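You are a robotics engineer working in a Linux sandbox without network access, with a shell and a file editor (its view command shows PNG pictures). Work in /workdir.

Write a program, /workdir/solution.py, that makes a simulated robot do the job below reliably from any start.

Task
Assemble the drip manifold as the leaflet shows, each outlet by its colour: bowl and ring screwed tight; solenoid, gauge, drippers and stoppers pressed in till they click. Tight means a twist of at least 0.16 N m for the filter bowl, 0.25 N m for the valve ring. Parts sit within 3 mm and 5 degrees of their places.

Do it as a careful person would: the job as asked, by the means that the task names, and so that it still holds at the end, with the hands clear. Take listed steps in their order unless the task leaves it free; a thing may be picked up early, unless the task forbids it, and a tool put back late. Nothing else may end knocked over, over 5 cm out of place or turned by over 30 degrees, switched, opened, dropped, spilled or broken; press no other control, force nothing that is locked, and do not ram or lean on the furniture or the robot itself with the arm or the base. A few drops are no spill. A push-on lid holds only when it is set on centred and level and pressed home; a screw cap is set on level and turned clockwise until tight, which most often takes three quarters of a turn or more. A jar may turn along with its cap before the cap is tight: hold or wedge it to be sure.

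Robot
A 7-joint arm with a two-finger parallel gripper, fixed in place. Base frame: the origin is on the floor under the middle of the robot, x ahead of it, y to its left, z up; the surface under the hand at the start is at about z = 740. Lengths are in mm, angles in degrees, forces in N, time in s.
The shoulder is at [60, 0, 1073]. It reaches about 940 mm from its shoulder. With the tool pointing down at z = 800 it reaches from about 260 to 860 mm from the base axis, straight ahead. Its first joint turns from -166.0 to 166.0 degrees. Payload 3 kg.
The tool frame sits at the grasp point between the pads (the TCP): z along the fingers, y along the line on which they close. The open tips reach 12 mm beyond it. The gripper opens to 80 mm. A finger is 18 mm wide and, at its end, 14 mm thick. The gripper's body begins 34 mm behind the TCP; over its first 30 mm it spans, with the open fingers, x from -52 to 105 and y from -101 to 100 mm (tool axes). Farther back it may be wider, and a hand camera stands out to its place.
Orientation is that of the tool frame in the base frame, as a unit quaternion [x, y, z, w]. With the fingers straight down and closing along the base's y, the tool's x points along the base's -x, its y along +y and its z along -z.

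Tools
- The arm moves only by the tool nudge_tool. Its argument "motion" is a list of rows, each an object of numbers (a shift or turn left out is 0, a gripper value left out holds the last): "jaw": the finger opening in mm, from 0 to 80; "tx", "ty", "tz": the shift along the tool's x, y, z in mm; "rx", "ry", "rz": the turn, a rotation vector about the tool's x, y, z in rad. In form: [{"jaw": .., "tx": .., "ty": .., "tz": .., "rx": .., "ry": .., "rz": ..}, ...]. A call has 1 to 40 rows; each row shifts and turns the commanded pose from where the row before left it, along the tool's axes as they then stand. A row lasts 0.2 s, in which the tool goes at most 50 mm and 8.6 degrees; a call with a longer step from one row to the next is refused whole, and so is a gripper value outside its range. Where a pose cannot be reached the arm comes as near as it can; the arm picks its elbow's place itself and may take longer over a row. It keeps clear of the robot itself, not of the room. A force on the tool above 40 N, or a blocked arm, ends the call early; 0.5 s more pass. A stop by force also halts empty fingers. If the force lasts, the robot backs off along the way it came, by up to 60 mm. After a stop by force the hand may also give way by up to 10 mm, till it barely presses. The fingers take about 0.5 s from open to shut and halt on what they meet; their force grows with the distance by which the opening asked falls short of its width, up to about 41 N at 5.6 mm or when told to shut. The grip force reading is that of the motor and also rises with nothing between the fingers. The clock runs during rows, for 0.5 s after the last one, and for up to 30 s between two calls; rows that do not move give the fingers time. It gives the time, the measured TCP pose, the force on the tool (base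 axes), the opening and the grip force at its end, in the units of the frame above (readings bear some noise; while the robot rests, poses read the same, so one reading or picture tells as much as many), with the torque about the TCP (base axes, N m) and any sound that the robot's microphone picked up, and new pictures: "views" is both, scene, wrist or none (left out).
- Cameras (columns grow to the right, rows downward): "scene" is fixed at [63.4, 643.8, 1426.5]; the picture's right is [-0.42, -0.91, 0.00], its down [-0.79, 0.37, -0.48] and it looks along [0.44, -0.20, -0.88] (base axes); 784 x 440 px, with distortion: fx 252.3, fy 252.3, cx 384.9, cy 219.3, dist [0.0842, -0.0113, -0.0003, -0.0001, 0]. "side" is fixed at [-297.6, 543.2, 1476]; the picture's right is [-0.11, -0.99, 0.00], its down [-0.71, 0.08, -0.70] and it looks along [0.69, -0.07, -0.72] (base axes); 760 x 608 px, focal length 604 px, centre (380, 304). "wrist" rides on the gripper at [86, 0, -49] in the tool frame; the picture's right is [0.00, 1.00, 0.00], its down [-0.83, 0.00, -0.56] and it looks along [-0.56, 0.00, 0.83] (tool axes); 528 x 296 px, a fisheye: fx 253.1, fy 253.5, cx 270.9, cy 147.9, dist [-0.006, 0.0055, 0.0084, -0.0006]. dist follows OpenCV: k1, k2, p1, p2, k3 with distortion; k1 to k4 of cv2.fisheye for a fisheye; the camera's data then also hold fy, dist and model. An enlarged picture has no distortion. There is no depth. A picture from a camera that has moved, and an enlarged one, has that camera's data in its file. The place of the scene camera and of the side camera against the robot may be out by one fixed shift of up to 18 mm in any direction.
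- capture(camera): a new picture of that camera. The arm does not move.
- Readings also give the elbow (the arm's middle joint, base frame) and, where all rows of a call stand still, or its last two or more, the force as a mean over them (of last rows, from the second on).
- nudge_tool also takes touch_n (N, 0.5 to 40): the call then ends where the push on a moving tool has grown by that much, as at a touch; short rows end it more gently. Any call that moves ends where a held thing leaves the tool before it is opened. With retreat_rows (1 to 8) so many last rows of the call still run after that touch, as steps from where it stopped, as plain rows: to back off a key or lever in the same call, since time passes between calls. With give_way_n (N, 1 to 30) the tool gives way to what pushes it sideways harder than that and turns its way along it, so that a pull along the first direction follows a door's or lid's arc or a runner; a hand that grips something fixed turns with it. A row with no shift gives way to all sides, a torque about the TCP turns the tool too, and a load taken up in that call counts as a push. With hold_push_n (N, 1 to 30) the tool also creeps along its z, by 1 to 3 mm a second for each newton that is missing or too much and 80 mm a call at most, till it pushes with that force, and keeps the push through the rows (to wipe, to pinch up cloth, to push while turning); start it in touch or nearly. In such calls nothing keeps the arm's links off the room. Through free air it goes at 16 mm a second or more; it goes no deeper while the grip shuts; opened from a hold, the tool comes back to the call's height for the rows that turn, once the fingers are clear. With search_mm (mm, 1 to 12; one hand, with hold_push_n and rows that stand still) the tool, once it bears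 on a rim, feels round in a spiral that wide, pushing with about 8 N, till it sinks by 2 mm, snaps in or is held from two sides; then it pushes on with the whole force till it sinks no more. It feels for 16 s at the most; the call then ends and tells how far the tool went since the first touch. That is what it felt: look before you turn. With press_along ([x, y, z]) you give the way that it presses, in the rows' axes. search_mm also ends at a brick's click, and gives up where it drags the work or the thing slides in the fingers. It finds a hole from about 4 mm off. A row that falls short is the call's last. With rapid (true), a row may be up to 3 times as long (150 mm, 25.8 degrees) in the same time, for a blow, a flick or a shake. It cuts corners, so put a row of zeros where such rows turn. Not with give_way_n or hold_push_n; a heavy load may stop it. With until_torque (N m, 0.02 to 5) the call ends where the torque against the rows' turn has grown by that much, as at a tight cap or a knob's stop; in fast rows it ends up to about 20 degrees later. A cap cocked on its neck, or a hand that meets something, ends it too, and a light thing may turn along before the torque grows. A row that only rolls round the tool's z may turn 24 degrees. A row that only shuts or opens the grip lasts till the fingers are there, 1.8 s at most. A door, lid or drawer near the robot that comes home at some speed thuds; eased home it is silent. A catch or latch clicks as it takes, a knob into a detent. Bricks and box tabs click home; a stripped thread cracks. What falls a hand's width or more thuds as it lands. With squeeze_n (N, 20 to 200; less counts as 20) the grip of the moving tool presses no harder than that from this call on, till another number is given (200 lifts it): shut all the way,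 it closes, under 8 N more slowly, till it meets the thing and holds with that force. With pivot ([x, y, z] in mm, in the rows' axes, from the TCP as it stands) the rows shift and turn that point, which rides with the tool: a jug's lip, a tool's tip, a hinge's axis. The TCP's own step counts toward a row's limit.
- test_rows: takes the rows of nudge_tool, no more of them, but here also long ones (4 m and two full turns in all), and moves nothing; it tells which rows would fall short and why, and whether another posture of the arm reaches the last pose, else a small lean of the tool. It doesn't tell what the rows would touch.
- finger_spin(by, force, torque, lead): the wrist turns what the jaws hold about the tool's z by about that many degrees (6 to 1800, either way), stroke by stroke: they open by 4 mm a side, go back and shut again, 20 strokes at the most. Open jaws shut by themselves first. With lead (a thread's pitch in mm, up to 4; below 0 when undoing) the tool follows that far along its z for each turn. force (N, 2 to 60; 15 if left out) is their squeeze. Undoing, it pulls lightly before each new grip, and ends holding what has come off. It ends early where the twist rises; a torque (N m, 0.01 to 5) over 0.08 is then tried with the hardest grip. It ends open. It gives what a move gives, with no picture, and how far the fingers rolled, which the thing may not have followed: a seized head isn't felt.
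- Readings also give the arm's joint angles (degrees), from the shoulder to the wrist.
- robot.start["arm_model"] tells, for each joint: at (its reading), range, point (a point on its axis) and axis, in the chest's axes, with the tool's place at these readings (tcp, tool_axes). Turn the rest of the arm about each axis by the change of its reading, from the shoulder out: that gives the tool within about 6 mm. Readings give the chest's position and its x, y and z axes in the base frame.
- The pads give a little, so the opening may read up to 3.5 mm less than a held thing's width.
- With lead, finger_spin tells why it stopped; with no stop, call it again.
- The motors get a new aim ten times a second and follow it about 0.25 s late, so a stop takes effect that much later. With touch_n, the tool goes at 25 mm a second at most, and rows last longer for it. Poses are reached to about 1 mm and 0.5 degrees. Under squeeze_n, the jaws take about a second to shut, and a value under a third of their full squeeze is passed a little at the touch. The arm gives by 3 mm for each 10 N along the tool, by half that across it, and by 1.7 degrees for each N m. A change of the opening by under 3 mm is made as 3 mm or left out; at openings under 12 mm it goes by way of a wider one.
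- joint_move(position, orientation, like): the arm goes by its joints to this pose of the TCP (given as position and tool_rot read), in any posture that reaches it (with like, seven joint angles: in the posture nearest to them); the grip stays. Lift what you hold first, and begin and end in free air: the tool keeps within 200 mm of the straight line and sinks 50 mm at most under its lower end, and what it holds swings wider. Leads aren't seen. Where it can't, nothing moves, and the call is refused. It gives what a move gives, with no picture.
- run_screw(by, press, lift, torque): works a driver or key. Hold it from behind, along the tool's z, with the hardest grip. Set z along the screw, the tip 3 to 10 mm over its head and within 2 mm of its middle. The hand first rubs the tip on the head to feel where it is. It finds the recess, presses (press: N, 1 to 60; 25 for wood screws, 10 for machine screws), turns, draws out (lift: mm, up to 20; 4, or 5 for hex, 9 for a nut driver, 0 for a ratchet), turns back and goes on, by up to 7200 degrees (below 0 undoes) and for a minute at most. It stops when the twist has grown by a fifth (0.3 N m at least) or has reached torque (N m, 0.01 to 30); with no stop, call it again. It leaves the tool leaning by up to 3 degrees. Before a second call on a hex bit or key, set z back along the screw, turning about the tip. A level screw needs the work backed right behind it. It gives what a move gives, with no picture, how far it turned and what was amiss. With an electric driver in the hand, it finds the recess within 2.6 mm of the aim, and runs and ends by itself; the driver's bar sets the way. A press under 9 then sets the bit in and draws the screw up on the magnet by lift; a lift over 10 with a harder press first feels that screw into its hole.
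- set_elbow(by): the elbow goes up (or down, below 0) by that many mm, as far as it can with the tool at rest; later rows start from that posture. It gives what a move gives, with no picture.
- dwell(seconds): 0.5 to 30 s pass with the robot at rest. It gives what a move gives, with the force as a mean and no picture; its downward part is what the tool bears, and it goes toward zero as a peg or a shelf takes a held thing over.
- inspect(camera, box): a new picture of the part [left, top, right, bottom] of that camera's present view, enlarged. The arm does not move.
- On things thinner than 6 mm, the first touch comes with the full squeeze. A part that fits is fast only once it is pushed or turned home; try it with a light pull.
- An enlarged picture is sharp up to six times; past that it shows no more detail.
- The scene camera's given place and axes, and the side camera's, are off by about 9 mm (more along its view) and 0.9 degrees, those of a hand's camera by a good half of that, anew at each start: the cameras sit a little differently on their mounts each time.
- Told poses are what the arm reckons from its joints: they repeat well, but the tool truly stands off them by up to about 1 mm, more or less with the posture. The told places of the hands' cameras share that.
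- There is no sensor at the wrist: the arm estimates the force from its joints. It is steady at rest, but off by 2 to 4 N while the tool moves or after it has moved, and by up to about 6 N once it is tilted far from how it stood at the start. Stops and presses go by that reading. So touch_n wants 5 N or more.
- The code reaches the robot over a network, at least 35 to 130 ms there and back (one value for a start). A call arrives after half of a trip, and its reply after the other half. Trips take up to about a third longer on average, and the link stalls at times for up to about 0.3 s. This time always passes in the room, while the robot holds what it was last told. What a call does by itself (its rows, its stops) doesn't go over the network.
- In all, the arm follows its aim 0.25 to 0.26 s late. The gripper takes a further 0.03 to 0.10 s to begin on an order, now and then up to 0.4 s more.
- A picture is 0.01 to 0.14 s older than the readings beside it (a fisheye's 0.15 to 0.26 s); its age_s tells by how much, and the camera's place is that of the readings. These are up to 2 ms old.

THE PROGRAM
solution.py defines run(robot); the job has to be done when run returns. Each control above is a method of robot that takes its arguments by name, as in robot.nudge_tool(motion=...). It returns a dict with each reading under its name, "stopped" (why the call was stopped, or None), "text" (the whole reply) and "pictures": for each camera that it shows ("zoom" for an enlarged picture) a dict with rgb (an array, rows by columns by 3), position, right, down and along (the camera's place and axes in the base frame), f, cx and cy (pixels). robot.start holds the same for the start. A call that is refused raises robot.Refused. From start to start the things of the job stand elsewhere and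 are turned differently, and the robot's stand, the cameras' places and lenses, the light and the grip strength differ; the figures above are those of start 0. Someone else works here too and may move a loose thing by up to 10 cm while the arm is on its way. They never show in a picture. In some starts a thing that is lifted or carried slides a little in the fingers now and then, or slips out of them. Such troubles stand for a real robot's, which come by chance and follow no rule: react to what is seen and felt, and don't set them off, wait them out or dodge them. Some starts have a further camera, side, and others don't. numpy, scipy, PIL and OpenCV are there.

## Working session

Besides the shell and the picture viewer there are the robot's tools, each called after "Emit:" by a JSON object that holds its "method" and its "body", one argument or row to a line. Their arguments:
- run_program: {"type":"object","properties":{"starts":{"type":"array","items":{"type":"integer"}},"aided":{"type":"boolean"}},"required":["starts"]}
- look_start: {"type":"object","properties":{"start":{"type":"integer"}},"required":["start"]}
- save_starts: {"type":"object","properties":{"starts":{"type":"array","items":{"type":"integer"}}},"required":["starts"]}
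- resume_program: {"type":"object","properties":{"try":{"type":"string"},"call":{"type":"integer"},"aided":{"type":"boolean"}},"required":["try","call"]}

Start 0 reads:
time: 0.0
position: [466.4, 303.4, 1090.9]
tool_rot: [0.001, 1.0, 0.001, 0.0]
contact_force: [0.0, 0.0, 0.0]
moment: [0.0, 0.0, 0.0]
gripper_width: 80.1
grip_force: 0.0
joint angles: [36.3, -7.7, 0.4, 124.5, 0.1, 63.2, 36.7]
elbow: [91.0, 24.0, 1397.0]
chest position: [-0.0, -0.0, 1073.0]
chest axes: [[1.0, -0.0002, 0.0], [0.0002, 1.0, 0.0], [0.0, 0.0, 1.0]]
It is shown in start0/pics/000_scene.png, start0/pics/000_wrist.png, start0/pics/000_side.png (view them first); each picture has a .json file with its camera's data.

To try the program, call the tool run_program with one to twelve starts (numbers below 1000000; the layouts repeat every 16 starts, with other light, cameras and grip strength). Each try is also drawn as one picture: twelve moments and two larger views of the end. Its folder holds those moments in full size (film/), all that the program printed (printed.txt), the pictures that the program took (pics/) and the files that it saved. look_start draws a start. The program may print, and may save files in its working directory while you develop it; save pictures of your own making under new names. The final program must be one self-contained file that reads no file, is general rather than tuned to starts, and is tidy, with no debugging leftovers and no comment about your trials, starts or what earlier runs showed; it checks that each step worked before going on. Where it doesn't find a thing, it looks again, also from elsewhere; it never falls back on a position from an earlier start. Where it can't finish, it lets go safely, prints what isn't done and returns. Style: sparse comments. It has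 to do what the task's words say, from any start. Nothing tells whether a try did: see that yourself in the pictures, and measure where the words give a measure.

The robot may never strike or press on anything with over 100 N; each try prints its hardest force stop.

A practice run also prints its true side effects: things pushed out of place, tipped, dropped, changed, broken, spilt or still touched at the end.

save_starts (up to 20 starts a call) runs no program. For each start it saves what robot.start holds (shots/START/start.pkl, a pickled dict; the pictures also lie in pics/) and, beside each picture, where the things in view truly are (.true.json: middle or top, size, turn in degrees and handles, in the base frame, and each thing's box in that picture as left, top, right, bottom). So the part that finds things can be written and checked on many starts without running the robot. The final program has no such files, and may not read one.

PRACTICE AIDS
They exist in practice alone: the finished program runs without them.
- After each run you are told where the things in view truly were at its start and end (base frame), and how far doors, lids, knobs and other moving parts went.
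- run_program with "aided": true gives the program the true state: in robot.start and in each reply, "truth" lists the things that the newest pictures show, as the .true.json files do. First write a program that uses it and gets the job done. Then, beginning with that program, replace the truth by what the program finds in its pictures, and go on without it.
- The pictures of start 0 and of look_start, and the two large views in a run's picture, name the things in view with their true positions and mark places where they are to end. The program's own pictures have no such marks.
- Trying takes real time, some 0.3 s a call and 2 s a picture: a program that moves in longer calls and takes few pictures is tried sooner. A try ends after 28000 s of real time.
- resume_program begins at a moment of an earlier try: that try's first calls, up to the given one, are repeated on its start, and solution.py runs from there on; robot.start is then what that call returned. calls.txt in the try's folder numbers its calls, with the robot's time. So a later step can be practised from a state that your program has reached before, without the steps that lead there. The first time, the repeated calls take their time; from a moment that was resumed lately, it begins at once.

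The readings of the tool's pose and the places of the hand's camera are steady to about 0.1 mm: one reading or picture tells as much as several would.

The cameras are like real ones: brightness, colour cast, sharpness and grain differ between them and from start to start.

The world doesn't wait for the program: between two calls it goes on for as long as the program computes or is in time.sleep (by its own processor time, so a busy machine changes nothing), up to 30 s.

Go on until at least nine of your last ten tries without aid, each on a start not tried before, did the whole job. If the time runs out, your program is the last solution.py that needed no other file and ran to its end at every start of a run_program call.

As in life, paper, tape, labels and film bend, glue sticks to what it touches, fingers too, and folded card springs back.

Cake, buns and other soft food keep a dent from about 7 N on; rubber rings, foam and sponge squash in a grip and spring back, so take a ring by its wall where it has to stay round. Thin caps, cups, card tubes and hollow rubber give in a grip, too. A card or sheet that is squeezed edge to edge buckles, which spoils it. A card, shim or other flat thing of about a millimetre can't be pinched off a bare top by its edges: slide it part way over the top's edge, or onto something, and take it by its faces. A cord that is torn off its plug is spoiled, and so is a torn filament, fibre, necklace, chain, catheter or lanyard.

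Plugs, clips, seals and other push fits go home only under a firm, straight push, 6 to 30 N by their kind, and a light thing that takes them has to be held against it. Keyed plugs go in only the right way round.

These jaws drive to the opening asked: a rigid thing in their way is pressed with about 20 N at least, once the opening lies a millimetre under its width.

```bash
cd /workdir; ls -laR . | head -50; cat start0/pics/*.json; nproc; free -g; python3 -c "import cv2, scipy, numpy; print(cv2.__version__, scipy.__version__, numpy.__version__)"; pip list 2>/dev/null
```

```text
.:
total 16
drwxr-xr-x  4 agent agent 4096 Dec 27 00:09 .
drwxr-xr-x 22 root  root  4096 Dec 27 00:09 ..
drwxr-xr-x  2 agent agent 4096 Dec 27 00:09 pics
drwxr-xr-x  3 agent agent 4096 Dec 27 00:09 start0

./pics:
total 8
drwxr-xr-x 2 agent agent 4096 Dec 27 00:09 .
drwxr-xr-x 4 agent agent 4096 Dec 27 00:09 ..

./start0:
total 12
drwxr-xr-x 3 agent agent 4096 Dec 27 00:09 .
drwxr-xr-x 4 agent agent 4096 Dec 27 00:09 ..
drwxr-xr-x 2 agent agent 4096 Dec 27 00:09 pics

./start0/pics:
total 1408
drwxr-xr-x 2 agent agent   4096 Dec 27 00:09 .
drwxr-xr-x 3 agent agent   4096 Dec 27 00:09 ..
-rw-r--r-- 1 agent agent    276 Jan  1  1970 000_scene.json
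-rw-r--r-- 1 agent agent 543085 Jan  1  1970 000_scene.png
-rw-r--r-- 1 agent agent    196 Jan  1  1970 000_side.json
-rw-r--r-- 1 agent agent 623928 Jan  1  1970 000_side.png
-rw-r--r-- 1 agent agent    268 Jan  1  1970 000_wrist.json
-rw-r--r-- 1 agent agent 248584 Jan  1  1970 000_wrist.png
{"position": [63.4, 643.8, 1426.5], "right": [-0.4224, -0.9064, 0.0], "down": [-0.7944, 0.3702, -0.4815], "along": [0.4364, -0.2034, -0.8765], "f": 252.3, "cx": 384.9, "cy": 219.3, "fy": 252.3, "dist": [0.0842, -0.0113, -0.0003, -0.0001, 0], "model": "radial", "age_s": 0.049}{"position": [-297.6, 543.2, 1476.0], "right": [-0.1062, -0.9943, 0.0], "down": [-0.7129, 0.0761, -0.6971], "along": [0.6932, -0.074, -0.717], "f": 603.5, "cx": 380.0, "cy": 304.0, "age_s": 0.035}{"position": [380.9, 303.6, 1140.1], "right": [0.0008, 1.0, 0.002], "down": [0.8272, -0.0018, 0.5618], "along": [0.5618, 0.0012, -0.8272], "f": 253.1, "cx": 270.9, "cy": 147.9, "fy": 253.5, "dist": [-0.006, 0.0055, 0.0084, -0.0006], "model": "fisheye", "age_s": 0.243}2
               total        used        free      shared  buff/cache   available
Mem:               3           0           3           0           0           3
Swap:              0           0           0
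4.12.0 1.16.1 2.3.5
```

View /workdir/start0/pics/000_scene.png

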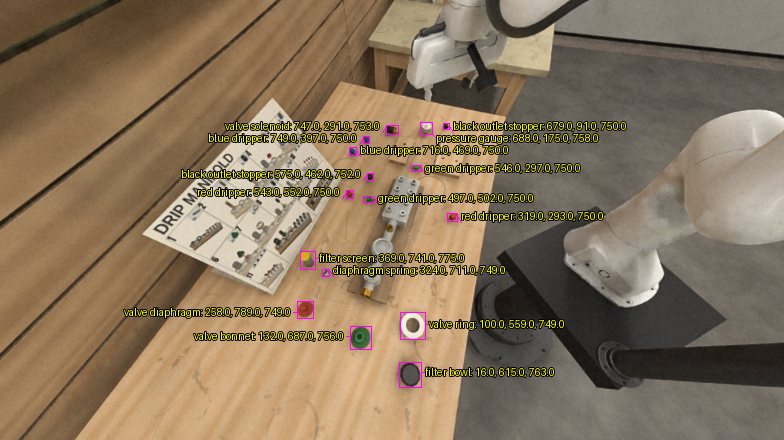

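View /workdir/start0/pics/000_wrist.png

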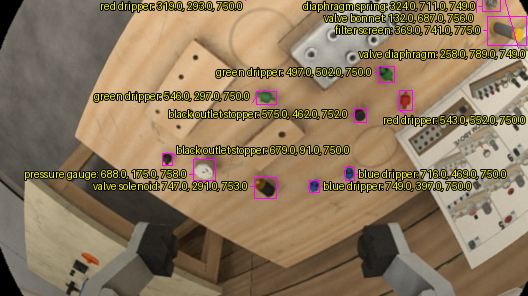

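View /workdir/start0/pics/000_side.png

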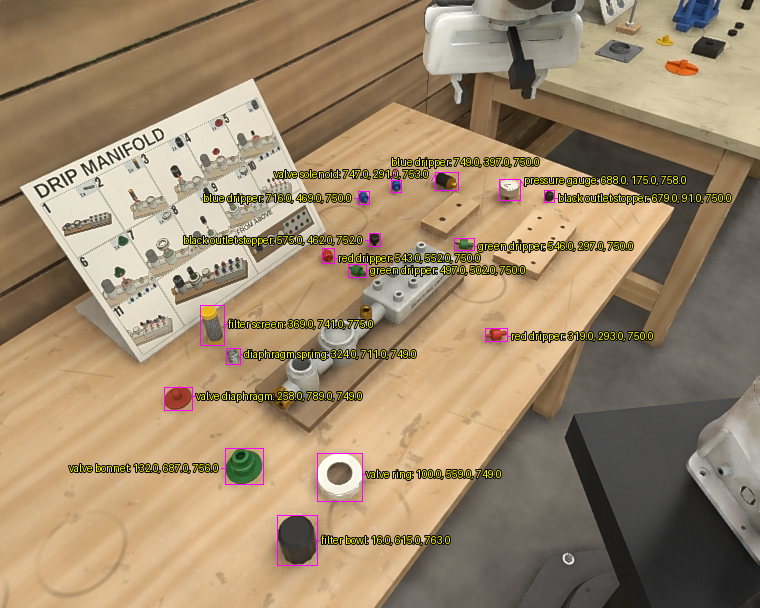

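Emit:
{"method": "save_starts", "body": {
  "starts": [0,1,2,3,4,5,6,7,8,9,10,11,12,13,14,15]
}}

```text
shots/0: start.pkl, pics/000_scene.true.json, pics/000_wrist.true.json, pics/000_side.true.json
shots/1: start.pkl, pics/000_scene.true.json, pics/000_wrist.true.json, pics/000_side.true.json
shots/2: start.pkl, pics/000_scene.true.json, pics/000_wrist.true.json, pics/000_side.true.json
shots/3: start.pkl, pics/000_scene.true.json, pics/000_wrist.true.json, pics/000_side.true.json
shots/4: start.pkl, pics/000_scene.true.json, pics/000_wrist.true.json, pics/000_side.true.json
shots/5: start.pkl, pics/000_scene.true.json, pics/000_wrist.true.json, pics/000_side.true.json
shots/6: start.pkl, pics/000_scene.true.json, pics/000_wrist.true.json, pics/000_side.true.json
shots/7: start.pkl, pics/000_scene.true.json, pics/000_wrist.true.json, pics/000_side.true.json
shots/8: start.pkl, pics/000_scene.true.json, pics/000_wrist.true.json, pics/000_side.true.json
shots/9: start.pkl, pics/000_scene.true.json, pics/000_wrist.true.json, pics/000_side.true.json
shots/10: start.pkl, pics/000_scene.true.json, pics/000_wrist.true.json, pics/000_side.true.json
shots/11: start.pkl, pics/000_scene.true.json, pics/000_wrist.true.json, pics/000_side.true.json
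shots/12: start.pkl, pics/000_scene.true.json, pics/000_wrist.true.json, pics/000_side.true.json
shots/13: start.pkl, pics/000_scene.true.json, pics/000_wrist.true.json, pics/000_side.true.json
shots/14: start.pkl, pics/000_scene.true.json, pics/000_wrist.true.json, pics/000_side.true.json
shots/15: start.pkl, pics/000_scene.true.json, pics/000_wrist.true.json, pics/000_side.true.json
```

```bash
cd /workdir; ls shots/0 shots/0/pics; cat shots/0/pics/000_scene.true.json; echo; python3 -c "
import pickle
d=pickle.load(open('shots/0/start.pkl','rb'))
for k,v in d.items():
    if k=='pictures':
        for c,p in v.items(): print(c,{a:(b.shape if hasattr(b,'shape') else b) for a,b in p.items()})
    else: print(k,v)
"; python3 -m pip list 2>/dev/null; python3 --version; which gcc g++ cc
```

```text
shots/0:
pics
start.pkl

shots/0/pics:
000_scene.json
000_scene.png
000_scene.true.json
000_side.json
000_side.png
000_side.true.json
000_wrist.json
000_wrist.png
000_wrist.true.json
{"time_s": 0.0, "things": [{"name": "filter screen", "centre": [369.0, 741.0, 775.0], "size": [24.0, 24.0, 70.0], "yaw": -96.0, "tilt": 0, "foot_top_z": [740.0, 810.0], "box": [300, 251, 315, 269]}, {"name": "valve diaphragm", "centre": [258.0, 789.0, 749.0], "size": [40.0, 40.0, 18.0], "yaw": 127.0, "tilt": 0, "foot_top_z": [740.0, 758.0], "box": [297, 301, 313, 318]}, {"name": "diaphragm spring", "centre": [324.0, 711.0, 749.0], "size": [18.0, 18.0, 18.0], "yaw": 100.0, "tilt": 0, "foot_top_z": [740.0, 758.0], "box": [322, 269, 329, 276]}, {"name": "valve bonnet", "centre": [132.0, 687.0, 756.0], "size": [49.0, 48.0, 32.0], "yaw": 115.0, "tilt": 0, "foot_top_z": [740.0, 772.0], "box": [350, 326, 371, 349]}, {"name": "filter bowl", "centre": [16.0, 615.0, 763.0], "size": [44.0, 44.0, 47.0], "yaw":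 -159.0, "tilt": 0, "foot_top_z": [740.0, 787.0], "box": [399, 362, 421, 387]}, {"name": "valve ring", "centre": [100.0, 559.0, 749.0], "size": [60.0, 59.0, 18.0], "yaw": -71.0, "tilt": 0, "foot_top_z": [740.0, 758.0], "box": [400, 312, 425, 339]}, {"name": "valve solenoid", "centre": [747.0, 291.0, 753.0], "size": [27.0, 27.0, 50.0], "yaw": -137.0, "tilt": 90, "foot_top_z": [740.0, 767.0], "box": [386, 125, 398, 134]}, {"name": "pressure gauge", "centre": [688.0, 175.0, 758.0], "size": [40.0, 40.0, 36.0], "yaw": -149.0, "tilt": 0, "foot_top_z": [740.0, 775.0], "box": [420, 122, 432, 134]}, {"name": "red dripper", "centre": [319.0, 293.0, 750.0], "size": [20.0, 20.0, 36.0], "yaw": -149.0, "tilt": 90, "foot_top_z": [740.0, 760.0], "box": [447, 213, 457, 221]}, {"name": "blue dripper", "centre": [716.0, 469.0, 750.0], "size": [20.0, 20.0, 36.0], "yaw": -167.0, "tilt": 90, "foot_top_z": [740.0, 760.0], "box": [349, 147, 356, 155]}, {"name": "black outlet stopper", "centre": [679.0, 91.0, 750.0], "size": [20.0, 20.0, 24.0], "yaw": -105.0, "tilt": 90, "foot_top_z": [736.0, 764.0], "box": [443, 123, 449, 129]}, {"name": "green dripper", "centre": [497.0, 502.0, 750.0], "size": [20.0, 20.0, 36.0], "yaw": -129.0, "tilt": 90, "foot_top_z": [740.0, 760.0], "box": [363, 196, 374, 202]}, {"name": "green dripper", "centre": [546.0, 297.0, 750.0], "size": [20.0, 20.0, 36.0], "yaw": -108.0, "tilt": 90, "foot_top_z": [740.0, 760.0], "box": [411, 165, 421, 171]}, {"name": "red dripper", "centre": [543.0, 552.0, 750.0], "size": [20.0, 20.0, 36.0], "yaw": 100.0, "tilt": 90, "foot_top_z": [738.0, 762.0], "box": [346, 190, 353, 198]}, {"name": "blue dripper", "centre": [749.0, 397.0, 750.0], "size": [20.0, 20.0, 36.0], "yaw": 85.0, "tilt": 90, "foot_top_z": [738.0, 762.0], "box": [363, 136,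 369, 143]}, {"name": "black outlet stopper", "centre": [575.0, 462.0, 752.0], "size": [20.0, 20.0, 24.0], "yaw": -165.0, "tilt": 0, "foot_top_z": [740.0, 763.0], "box": [367, 173, 373, 180]}]}
stopped None
text time: 0.0
position: [466.4, 303.4, 1090.9]
tool_rot: [0.001, 1.0, 0.001, 0.0]
contact_force: [0.0, 0.0, 0.0]
moment: [0.0, 0.0, 0.0]
gripper_width: 80.1
grip_force: 0.0
joint angles: [36.3, -7.7, 0.4, 124.5, 0.1, 63.2, 36.7]
elbow: [91.0, 24.0, 1397.0]
chest position: [-0.0, -0.0, 1073.0]
chest axes: [[1.0, -0.0002, 0.0], [0.0002, 1.0, 0.0], [0.0, 0.0, 1.0]]
time 0.0
position [466.4, 303.4, 1090.9]
tool_rot [0.001, 1.0, 0.001, 0.0]
contact_force [0.0, 0.0, 0.0]
moment [0.0, 0.0, 0.0]
gripper_width 80.1
grip_force 0.0
joint angles [36.3, -7.7, 0.4, 124.5, 0.1, 63.2, 36.7]
elbow [91.0, 24.0, 1397.0]
chest position [-0.0, -0.0, 1073.0]
chest axes [[1.0, -0.0002, 0.0], [0.0002, 1.0, 0.0], [0.0, 0.0, 1.0]]
scene {'position': (3,), 'right': (3,), 'down': (3,), 'along': (3,), 'f': 252.3, 'cx': 384.9, 'cy': 219.3, 'fy': 252.3, 'dist': (5,), 'model': 'radial', 'age_s': 0.049, 'rgb': (440, 784, 3)}
wrist {'position': (3,), 'right': (3,), 'down': (3,), 'along': (3,), 'f': 253.1, 'cx': 270.9, 'cy': 147.9, 'fy': 253.5, 'dist': (4,), 'model': 'fisheye', 'age_s': 0.243, 'rgb': (296, 528, 3)}
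side {'position': (3,), 'right': (3,), 'down': (3,), 'along': (3,), 'f': 603.5, 'cx': 380.0, 'cy': 304.0, 'age_s': 0.035, 'rgb': (608, 760, 3)}
arm_model {'at': [36.31, -7.74, 0.43, 124.54, 0.09, 63.15, 36.75], 'range': [[-164.0, 164.0], [-99.0, 99.0], [-164.0, 164.0], [6.0, 174.0], [-164.0, 164.0], [-33.0, 179.0], [-209.0, 119.0]], 'point': [[60.0, 0.0, 0.0], [60.0, 0.0, 0.0], [25.7, -25.2, 313.1], [91.2, 23.7, 324.2], [395.8, 250.9, 224.8], [395.8, 250.9, 224.8], [466.4, 303.5, 117.9]], 'axis': [[0.0, 0.0, 1.0], [-0.5921, 0.8058, 0.0], [-0.1086, -0.0798, 0.9909], [-0.5981, 0.8014, -0.001], [0.7157, 0.5335, -0.4508], [-0.5975, 0.8019, 0.0004], [0.0005, 0.0009, -1.0]], 'slides': [False, False, False, False, False, False, False], 'tcp': [466.5, 303.6, 17.9], 'tool_axes': [[-1.0, 0.001, -0.0005], [0.001, 1.0, 0.0009], [0.0005, 0.0009, -1.0]]}
Python 3.13.15which: no gcc in (/usr/local/sbin:/usr/local/bin:/usr/sbin:/usr/bin:/sbin:/bin)
which: no g++ in (/usr/local/sbin:/usr/local/bin:/usr/sbin:/usr/bin:/sbin:/bin)
which: no cc in (/usr/local/sbin:/usr/local/bin:/usr/sbin:/usr/bin:/sbin:/bin)
```

View /workdir/m0.png

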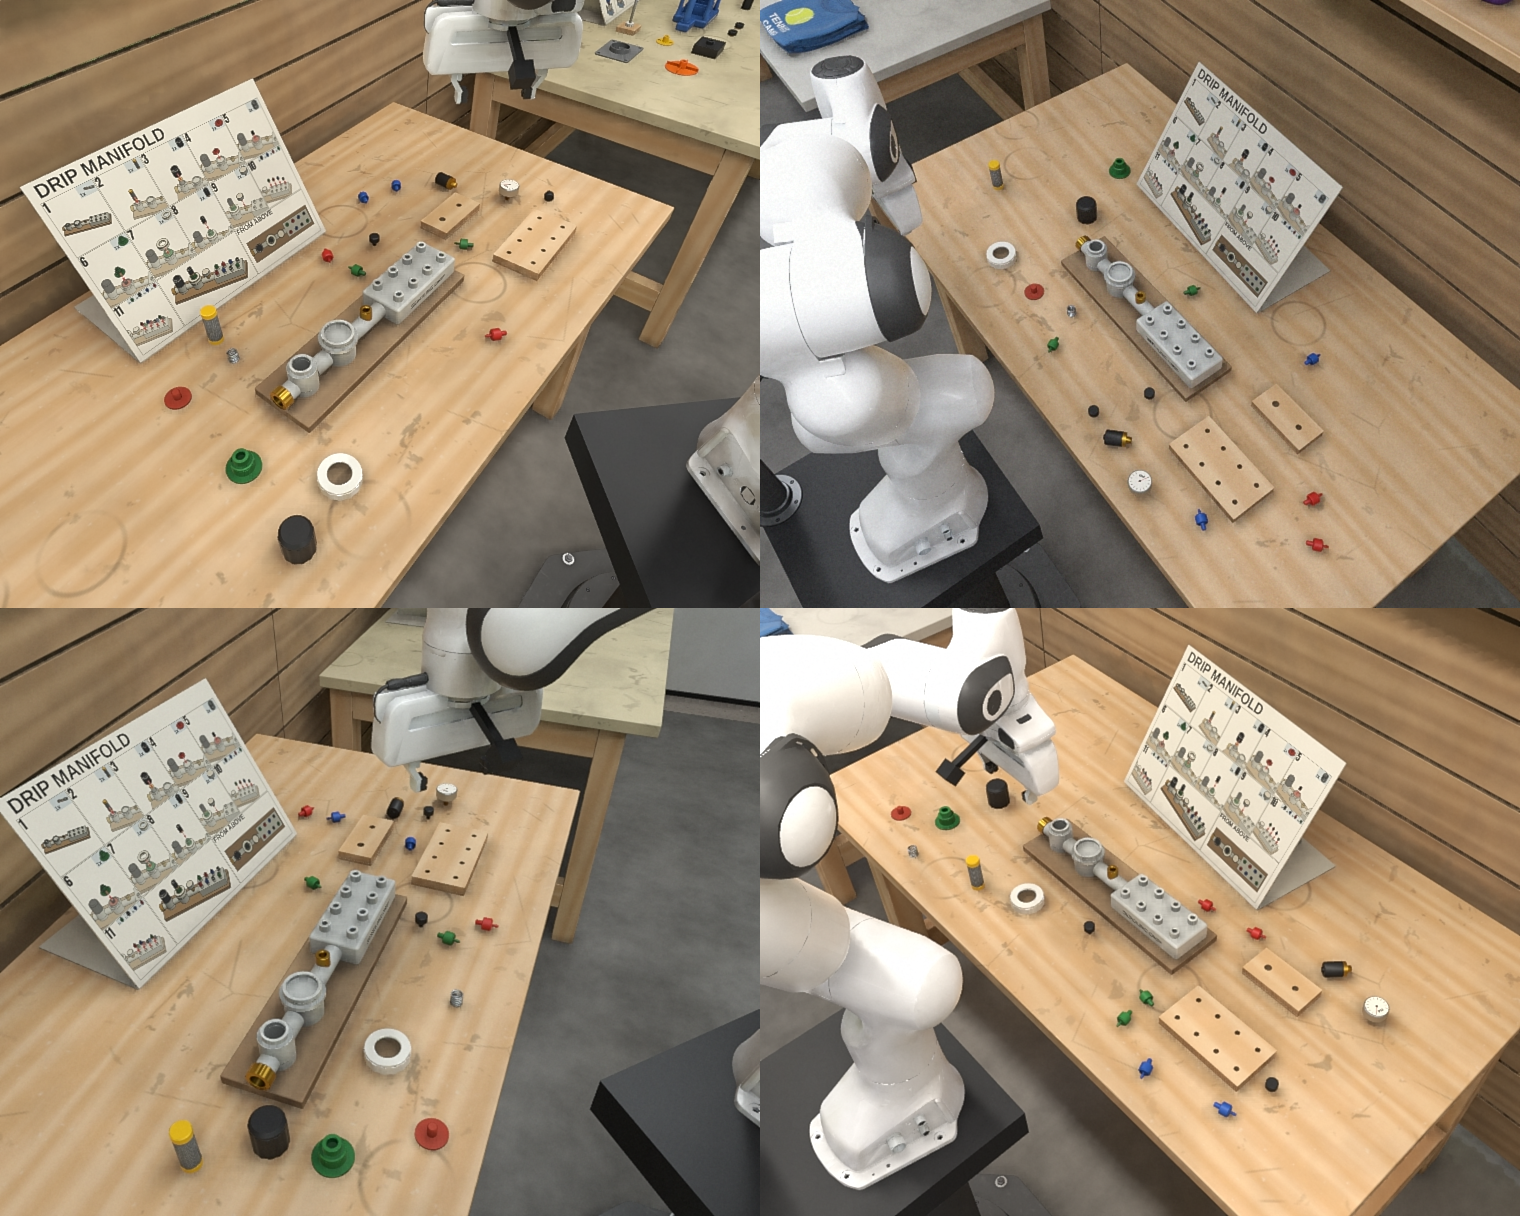

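View /workdir/m1.png

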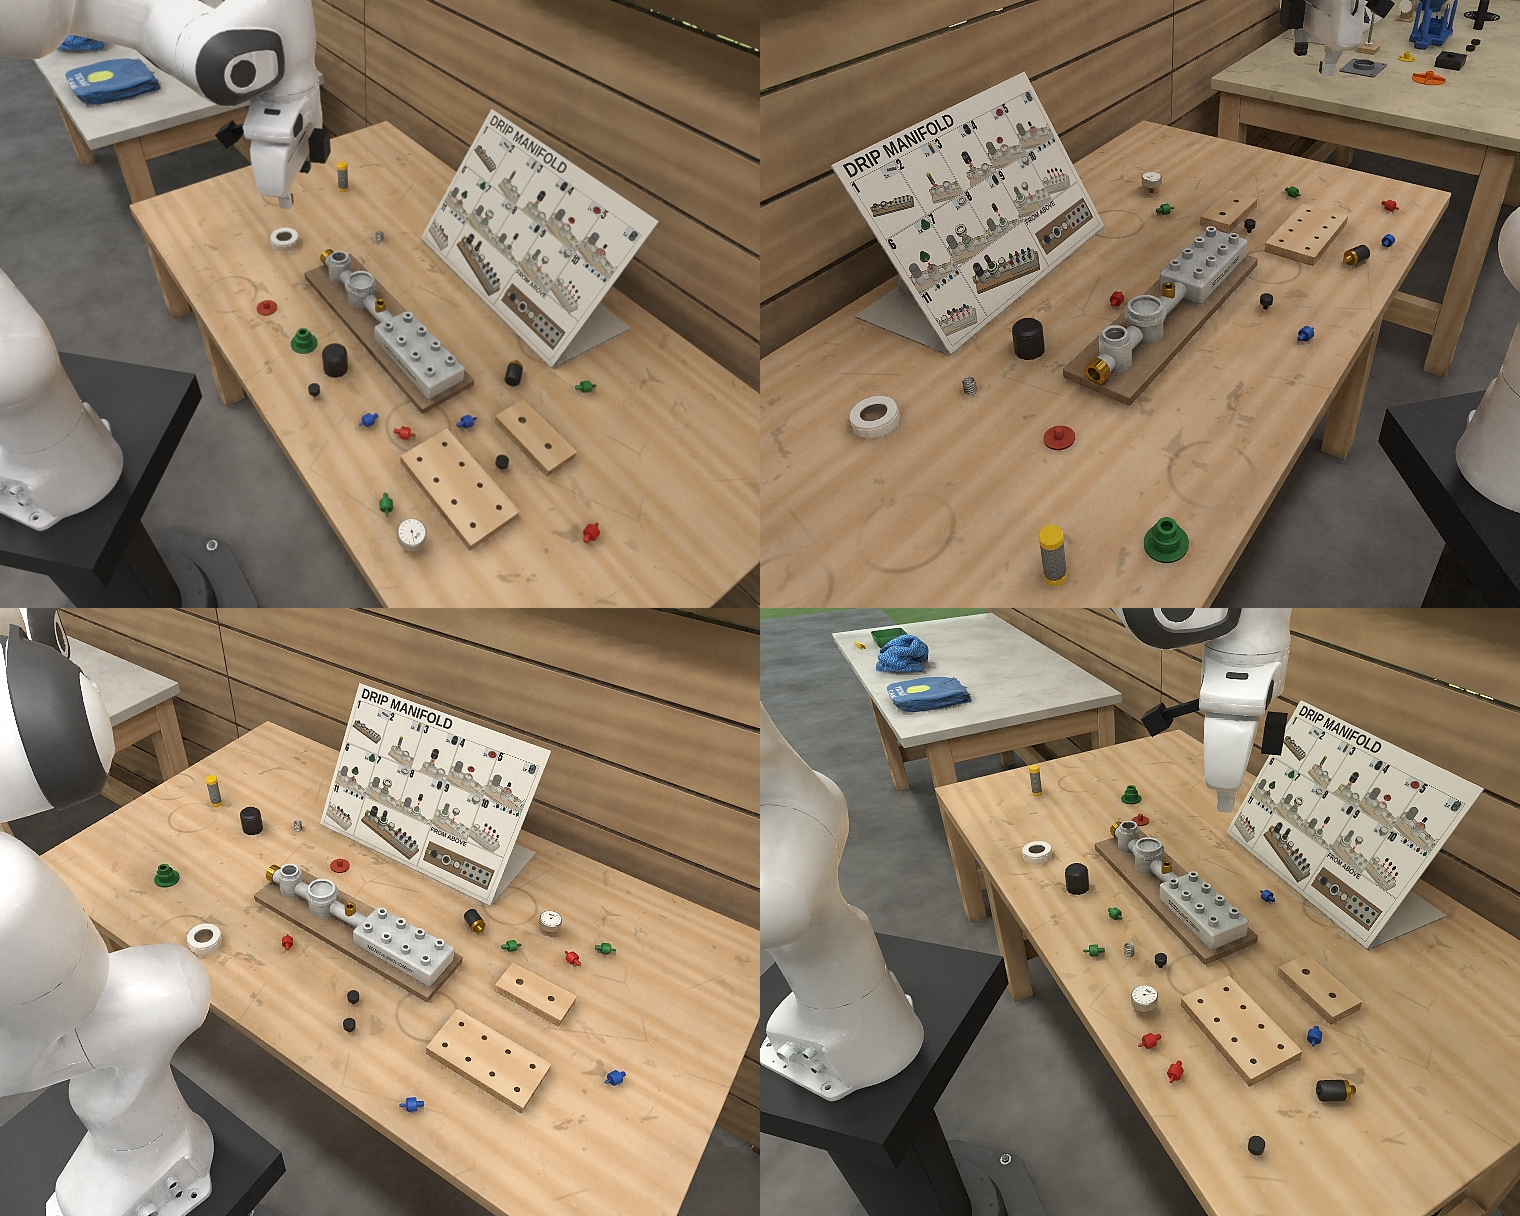

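```bash
cd /workdir; cat > solution.py <<'EOF'
import numpy as np, cv2, time
def run(robot):
    print([k for k in dir(robot) if not k.startswith('_')])
    def z(cam, box, name):
        t=time.time()
        r=robot.inspect(camera=cam, box=box)
        p=r['pictures']['zoom']
        print(name, r['text'], {k:(v.shape if k=='rgb' else v) for k,v in p.items()}, list(r.keys()), time.time()-t)
        cv2.imwrite(name+'.png', p['rgb'][:,:,::-1])
    z('side',[320,70,560,310],'leaf')
    z('side',[340,100,460,200],'leaf_a')
    z('side',[430,120,560,230],'leaf_b')
    z('side',[320,160,440,270],'leaf_c')
    z('side',[410,190,540,300],'leaf_d')
    z('side',[250,240,470,400],'man')
    z('wrist',[176,50,352,200],'w')
    z('scene',[300,150,450,250],'s')
EOF
```

```text
(no output)
```

Emit:
{"method": "run_program", "body": {
  "starts": [6]
}}

```text
start 6: the program ran to its end; ended at 1 s after 8 calls; force stops 0; side effects: none; picture: runs/002_start6/film.png
truly, at the start (base frame, mm): filter screen middle [666.0, 536.0, 775.0], turned -60.0 degrees; valve diaphragm middle [671.0, 182.0, 749.0], turned -95.0 degrees; diaphragm spring middle [710.0, 330.0, 749.0], turned -179.0 degrees; valve bonnet middle [436.0, 433.0, 756.0], turned -40.0 degrees; filter bowl middle [651.0, 409.0, 763.0], turned 149.0 degrees; valve ring middle [368.0, 248.0, 749.0], turned 130.0 degrees; valve solenoid middle [693.0, -121.0, 753.0], turned -120.0 degrees; pressure gauge middle [762.0, -235.0, 758.0], turned 113.0 degrees; red dripper middle [451.0, 122.0, 750.0], turned 139.0 degrees; blue dripper middle [327.0, -236.0, 750.0], turned -48.0 degrees; black outlet stopper middle [423.0, -51.0, 752.0], turned -57.0 degrees; green dripper middle [778.0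, -339.0, 750.0], turned 115.0 degrees; green dripper middle [684.0, -203.0, 750.0], turned 136.0 degrees; red dripper middle [723.0, -301.0, 750.0], turned -21.0 degrees; blue dripper middle [546.0, -455.0, 750.0], turned -118.0 degrees; black outlet stopper middle [377.0, -80.0, 752.0], turned -77.0 degrees
truly, at the end (base frame, mm): filter screen middle [666.0, 536.0, 775.0], turned -60.0 degrees; valve diaphragm middle [671.0, 182.0, 749.0], turned -95.0 degrees; diaphragm spring middle [710.0, 330.0, 749.0], turned -179.0 degrees; valve bonnet middle [436.0, 433.0, 756.0], turned -40.0 degrees; filter bowl middle [651.0, 409.0, 763.0], turned 149.0 degrees; valve ring middle [368.0, 248.0, 749.0], turned 130.0 degrees; valve solenoid middle [693.0, -121.0, 753.0], turned -120.0 degrees; pressure gauge middle [762.0, -235.0, 758.0], turned 113.0 degrees; red dripper middle [451.0, 122.0, 750.0], turned 139.0 degrees; blue dripper middle [327.0, -236.0, 750.0], turned -48.0 degrees; black outlet stopper middle [423.0, -51.0, 752.0], turned -57.0 degrees; green dripper middle [778.0, -339.0, 750.0], turned 115.0 degrees; green dripper middle [684.0, -203.0, 750.0], turned 136.0 degrees; red dripper middle [723.0, -301.0, 750.0], turned -21.0 degrees; blue dripper middle [546.0, -455.0, 750.0], turned -118.0 degrees; black outlet stopper middle [377.0, -80.0, 752.0], turned -77.0 degrees
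 own', 'pictures'] 0.8906669616699219
leaf_b 5.53 times; it has an f, cx and cy of its own {'position': array([ -66.1, -482.8, 1622.6]), 'right': array([ 0.5997, -0.8002,  0.    ]), 'down': array([-0.5778, -0.433 , -0.6918]), 'along': array([ 0.5536,  0.4149, -0.7221]), 'f': 3601.3, 'cx': -255.6, 'cy': 1017.0, 'age_s': 0.09, 'rgb': (608, 760, 3)} ['stopped', 'text', '5.53 times; it has an f, cx and cy of its own', 'pictures'] 0.6750493049621582
leaf_c 5.53 times; it has an f, cx and cy of its own {'position': array([ -66.1, -482.8, 1622.6]), 'right': array([ 0.5997, -0.8002,  0.    ]), 'down': array([-0.5778, -0.433 , -0.6918]), 'along': array([ 0.5536,  0.4149, -0.7221]), 'f': 3601.3, 'cx': 380.0, 'cy': 795.9, 'age_s': 0.093, 'rgb': (608, 760, 3)} ['stopped', 'text', '5.53 times; it has an f, cx and cy of its own', 'pictures'] 0.6629514694213867
leaf_d 5.53 times; it has an f, cx and cy of its own {'position': array([ -66.1, -482.8, 1622.6]), 'right': array([ 0.5997, -0.8002,  0.    ]), 'down': array([-0.5778, -0.433 , -0.6918]), 'along': array([ 0.5536,  0.4149, -0.7221]), 'f': 3601.3, 'cx': -145.1, 'cy': 630.1, 'age_s': 0.082, 'rgb': (608, 760, 3)} ['stopped', 'text', '5.53 times; it has an f, cx and cy of its own', 'pictures'] 0.7210063934326172
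man 3.45 times; it has an f, cx and cy of its own {'position': array([ -66.1, -482.8, 1622.6]), 'right': array([ 0.5997, -0.8002,  0.    ]), 'down': array([-0.5778, -0.433 , -0.6918]), 'along': array([ 0.5536,  0.4149, -0.7221]), 'f': 2250.8, 'cx': 449.1, 'cy': 248.7, 'age_s': 0.085, 'rgb': (608, 760, 3)} ['stopped', 'text', '3.45 times; it has an f, cx and cy of its own', 'pictures'] 0.773496150970459
w 2.72 times; it has an f, cx and cy of its own {'position': array([ 229.2,  369.2, 1150.5]), 'right': array([3.e-04, 1.e+00, 1.e-03]), 'down': array([ 8.263e-01, -8.000e-04,  5.634e-01]), 'along': array([ 5.634e-01,  7.000e-04, -8.263e-01]), 'f': 688.5, 'cx': 286.3, 'cy': 336.0, 'age_s': 0.231, 'rgb': (528, 528, 3)} ['stopped', 'text', '2.72 times; it has an f, cx and cy of its own', 'pictures'] 0.9240140914916992
s 4.46 times; it has an f, cx and cy of its own {'position': array([ 416.6,  640.3, 1429.4]), 'right': array([-0.5075, -0.8616,  0.    ]), 'down': array([-0.674 ,  0.397 , -0.6229]), 'along': array([ 0.5367, -0.3161, -0.7823]), 'f': 1082.3, 'cx': 434.9, 'cy': 306.8, 'age_s': 0.055, 'rgb': (443, 784, 3)} ['stopped', 'text', '4.46 times; it has an f, cx and cy of its own', 'pictures'] 0.8163666725158691
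```

```bash
cd /workdir; ls -R runs/002_start6; cat runs/002_start6/calls.txt; head -c 1500 runs/002_start6/printed.txt; cd runs/002_start6; python3 -c "
import cv2,numpy as np
a=[cv2.imread(f'leaf_{k}.png') for k in 'abcd']
cv2.imwrite('/workdir/m0.png',np.vstack([np.hstack(a[:2]),np.hstack(a[2:])]))"
```

```text
runs/002_start6:
calls.txt
film
film.png
leaf.png
leaf_a.png
leaf_b.png
leaf_c.png
leaf_d.png
man.png
pics
printed.txt
s.png
solution.py
w.png

runs/002_start6/film:
00_0s.png
01_0s.png
02_0s.png
03_0s.png
04_0s.png
05_0s.png
06_1s.png
07_1s.png
08_1s.png
09_1s.png
10_1s.png
11_1s.png

runs/002_start6/pics:
000_scene.json
000_scene.png
000_side.json
000_side.png
000_wrist.json
000_wrist.png
001_zoom.json
001_zoom.png
002_zoom.json
002_zoom.png
003_zoom.json
003_zoom.png
004_zoom.json
004_zoom.png
005_zoom.json
005_zoom.png
006_zoom.json
006_zoom.png
007_zoom.json
007_zoom.png
008_zoom.json
008_zoom.png
1 0.1 s inspect
2 0.1 s inspect
3 0.2 s inspect
4 0.3 s inspect
5 0.5 s inspect
6 0.6 s inspect
7 0.6 s inspect
8 0.7 s inspect
['Refused', 'start']
leaf 2.53 times; it has an f, cx and cy of its own {'position': array([ -66.1, -482.8, 1622.6]), 'right': array([ 0.5997, -0.8002,  0.    ]), 'down': array([-0.5778, -0.433 , -0.6918]), 'along': array([ 0.5536,  0.4149, -0.7221]), 'f': 1650.6, 'cx': 228.0, 'cy': 592.8, 'age_s': 0.064, 'rgb': (608, 760, 3)} ['stopped', 'text', '2.53 times; it has an f, cx and cy of its own', 'pictures'] 1.3326919078826904
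leaf_a 6.08 times; it has an f, cx and cy of its own {'position': array([ -66.1, -482.8, 1622.6]), 'right': array([ 0.5997, -0.8002,  0.    ]), 'down': array([-0.5778, -0.433 , -0.6918]), 'along': array([ 0.5536,  0.4149, -0.7221]), 'f': 3961.5, 'cx': 258.4, 'cy': 1240.3, 'age_s': 0.067, 'rgb': (608, 760, 3)} ['stopped', 'text', '6.08 times; it has an f, cx and cy of its own', 'pictures'] 0.8906669616699219
leaf_b 5.53 times; it has an f, cx and cy of its own {'position': array([ -66.1, -482.8, 1622.6]), 'right': array([ 0.5997, -0.8002,  0.    ]), 'down': array([-0.5778, -0.433 , -0.6918]), 'along': array([ 0.5536,  0.4149, -0.7221]), 'f': 3601.3, 'cx': -255.6, 'cy': 1017.0, 'age_s': 0.09, 'rgb': (608, 760, 3)} ['stopped', 'text', '5.53 times; it has an f, cx and cy of its own', 'pictures'] 0.6750493049621582
leaf_c 5.53 times; it has an f, cx and cy of its own {'position': array([ -66.1, -482.8, 1622.6]), 'right': array([ 0.5997, -0.8002,  0.    ]), 'down': array([-0.5778, -0.433 , -0.6918]), 'along': array([ 0.5536,  0.4149, -0.7221]), 'f': 3601.3, 'cx
```

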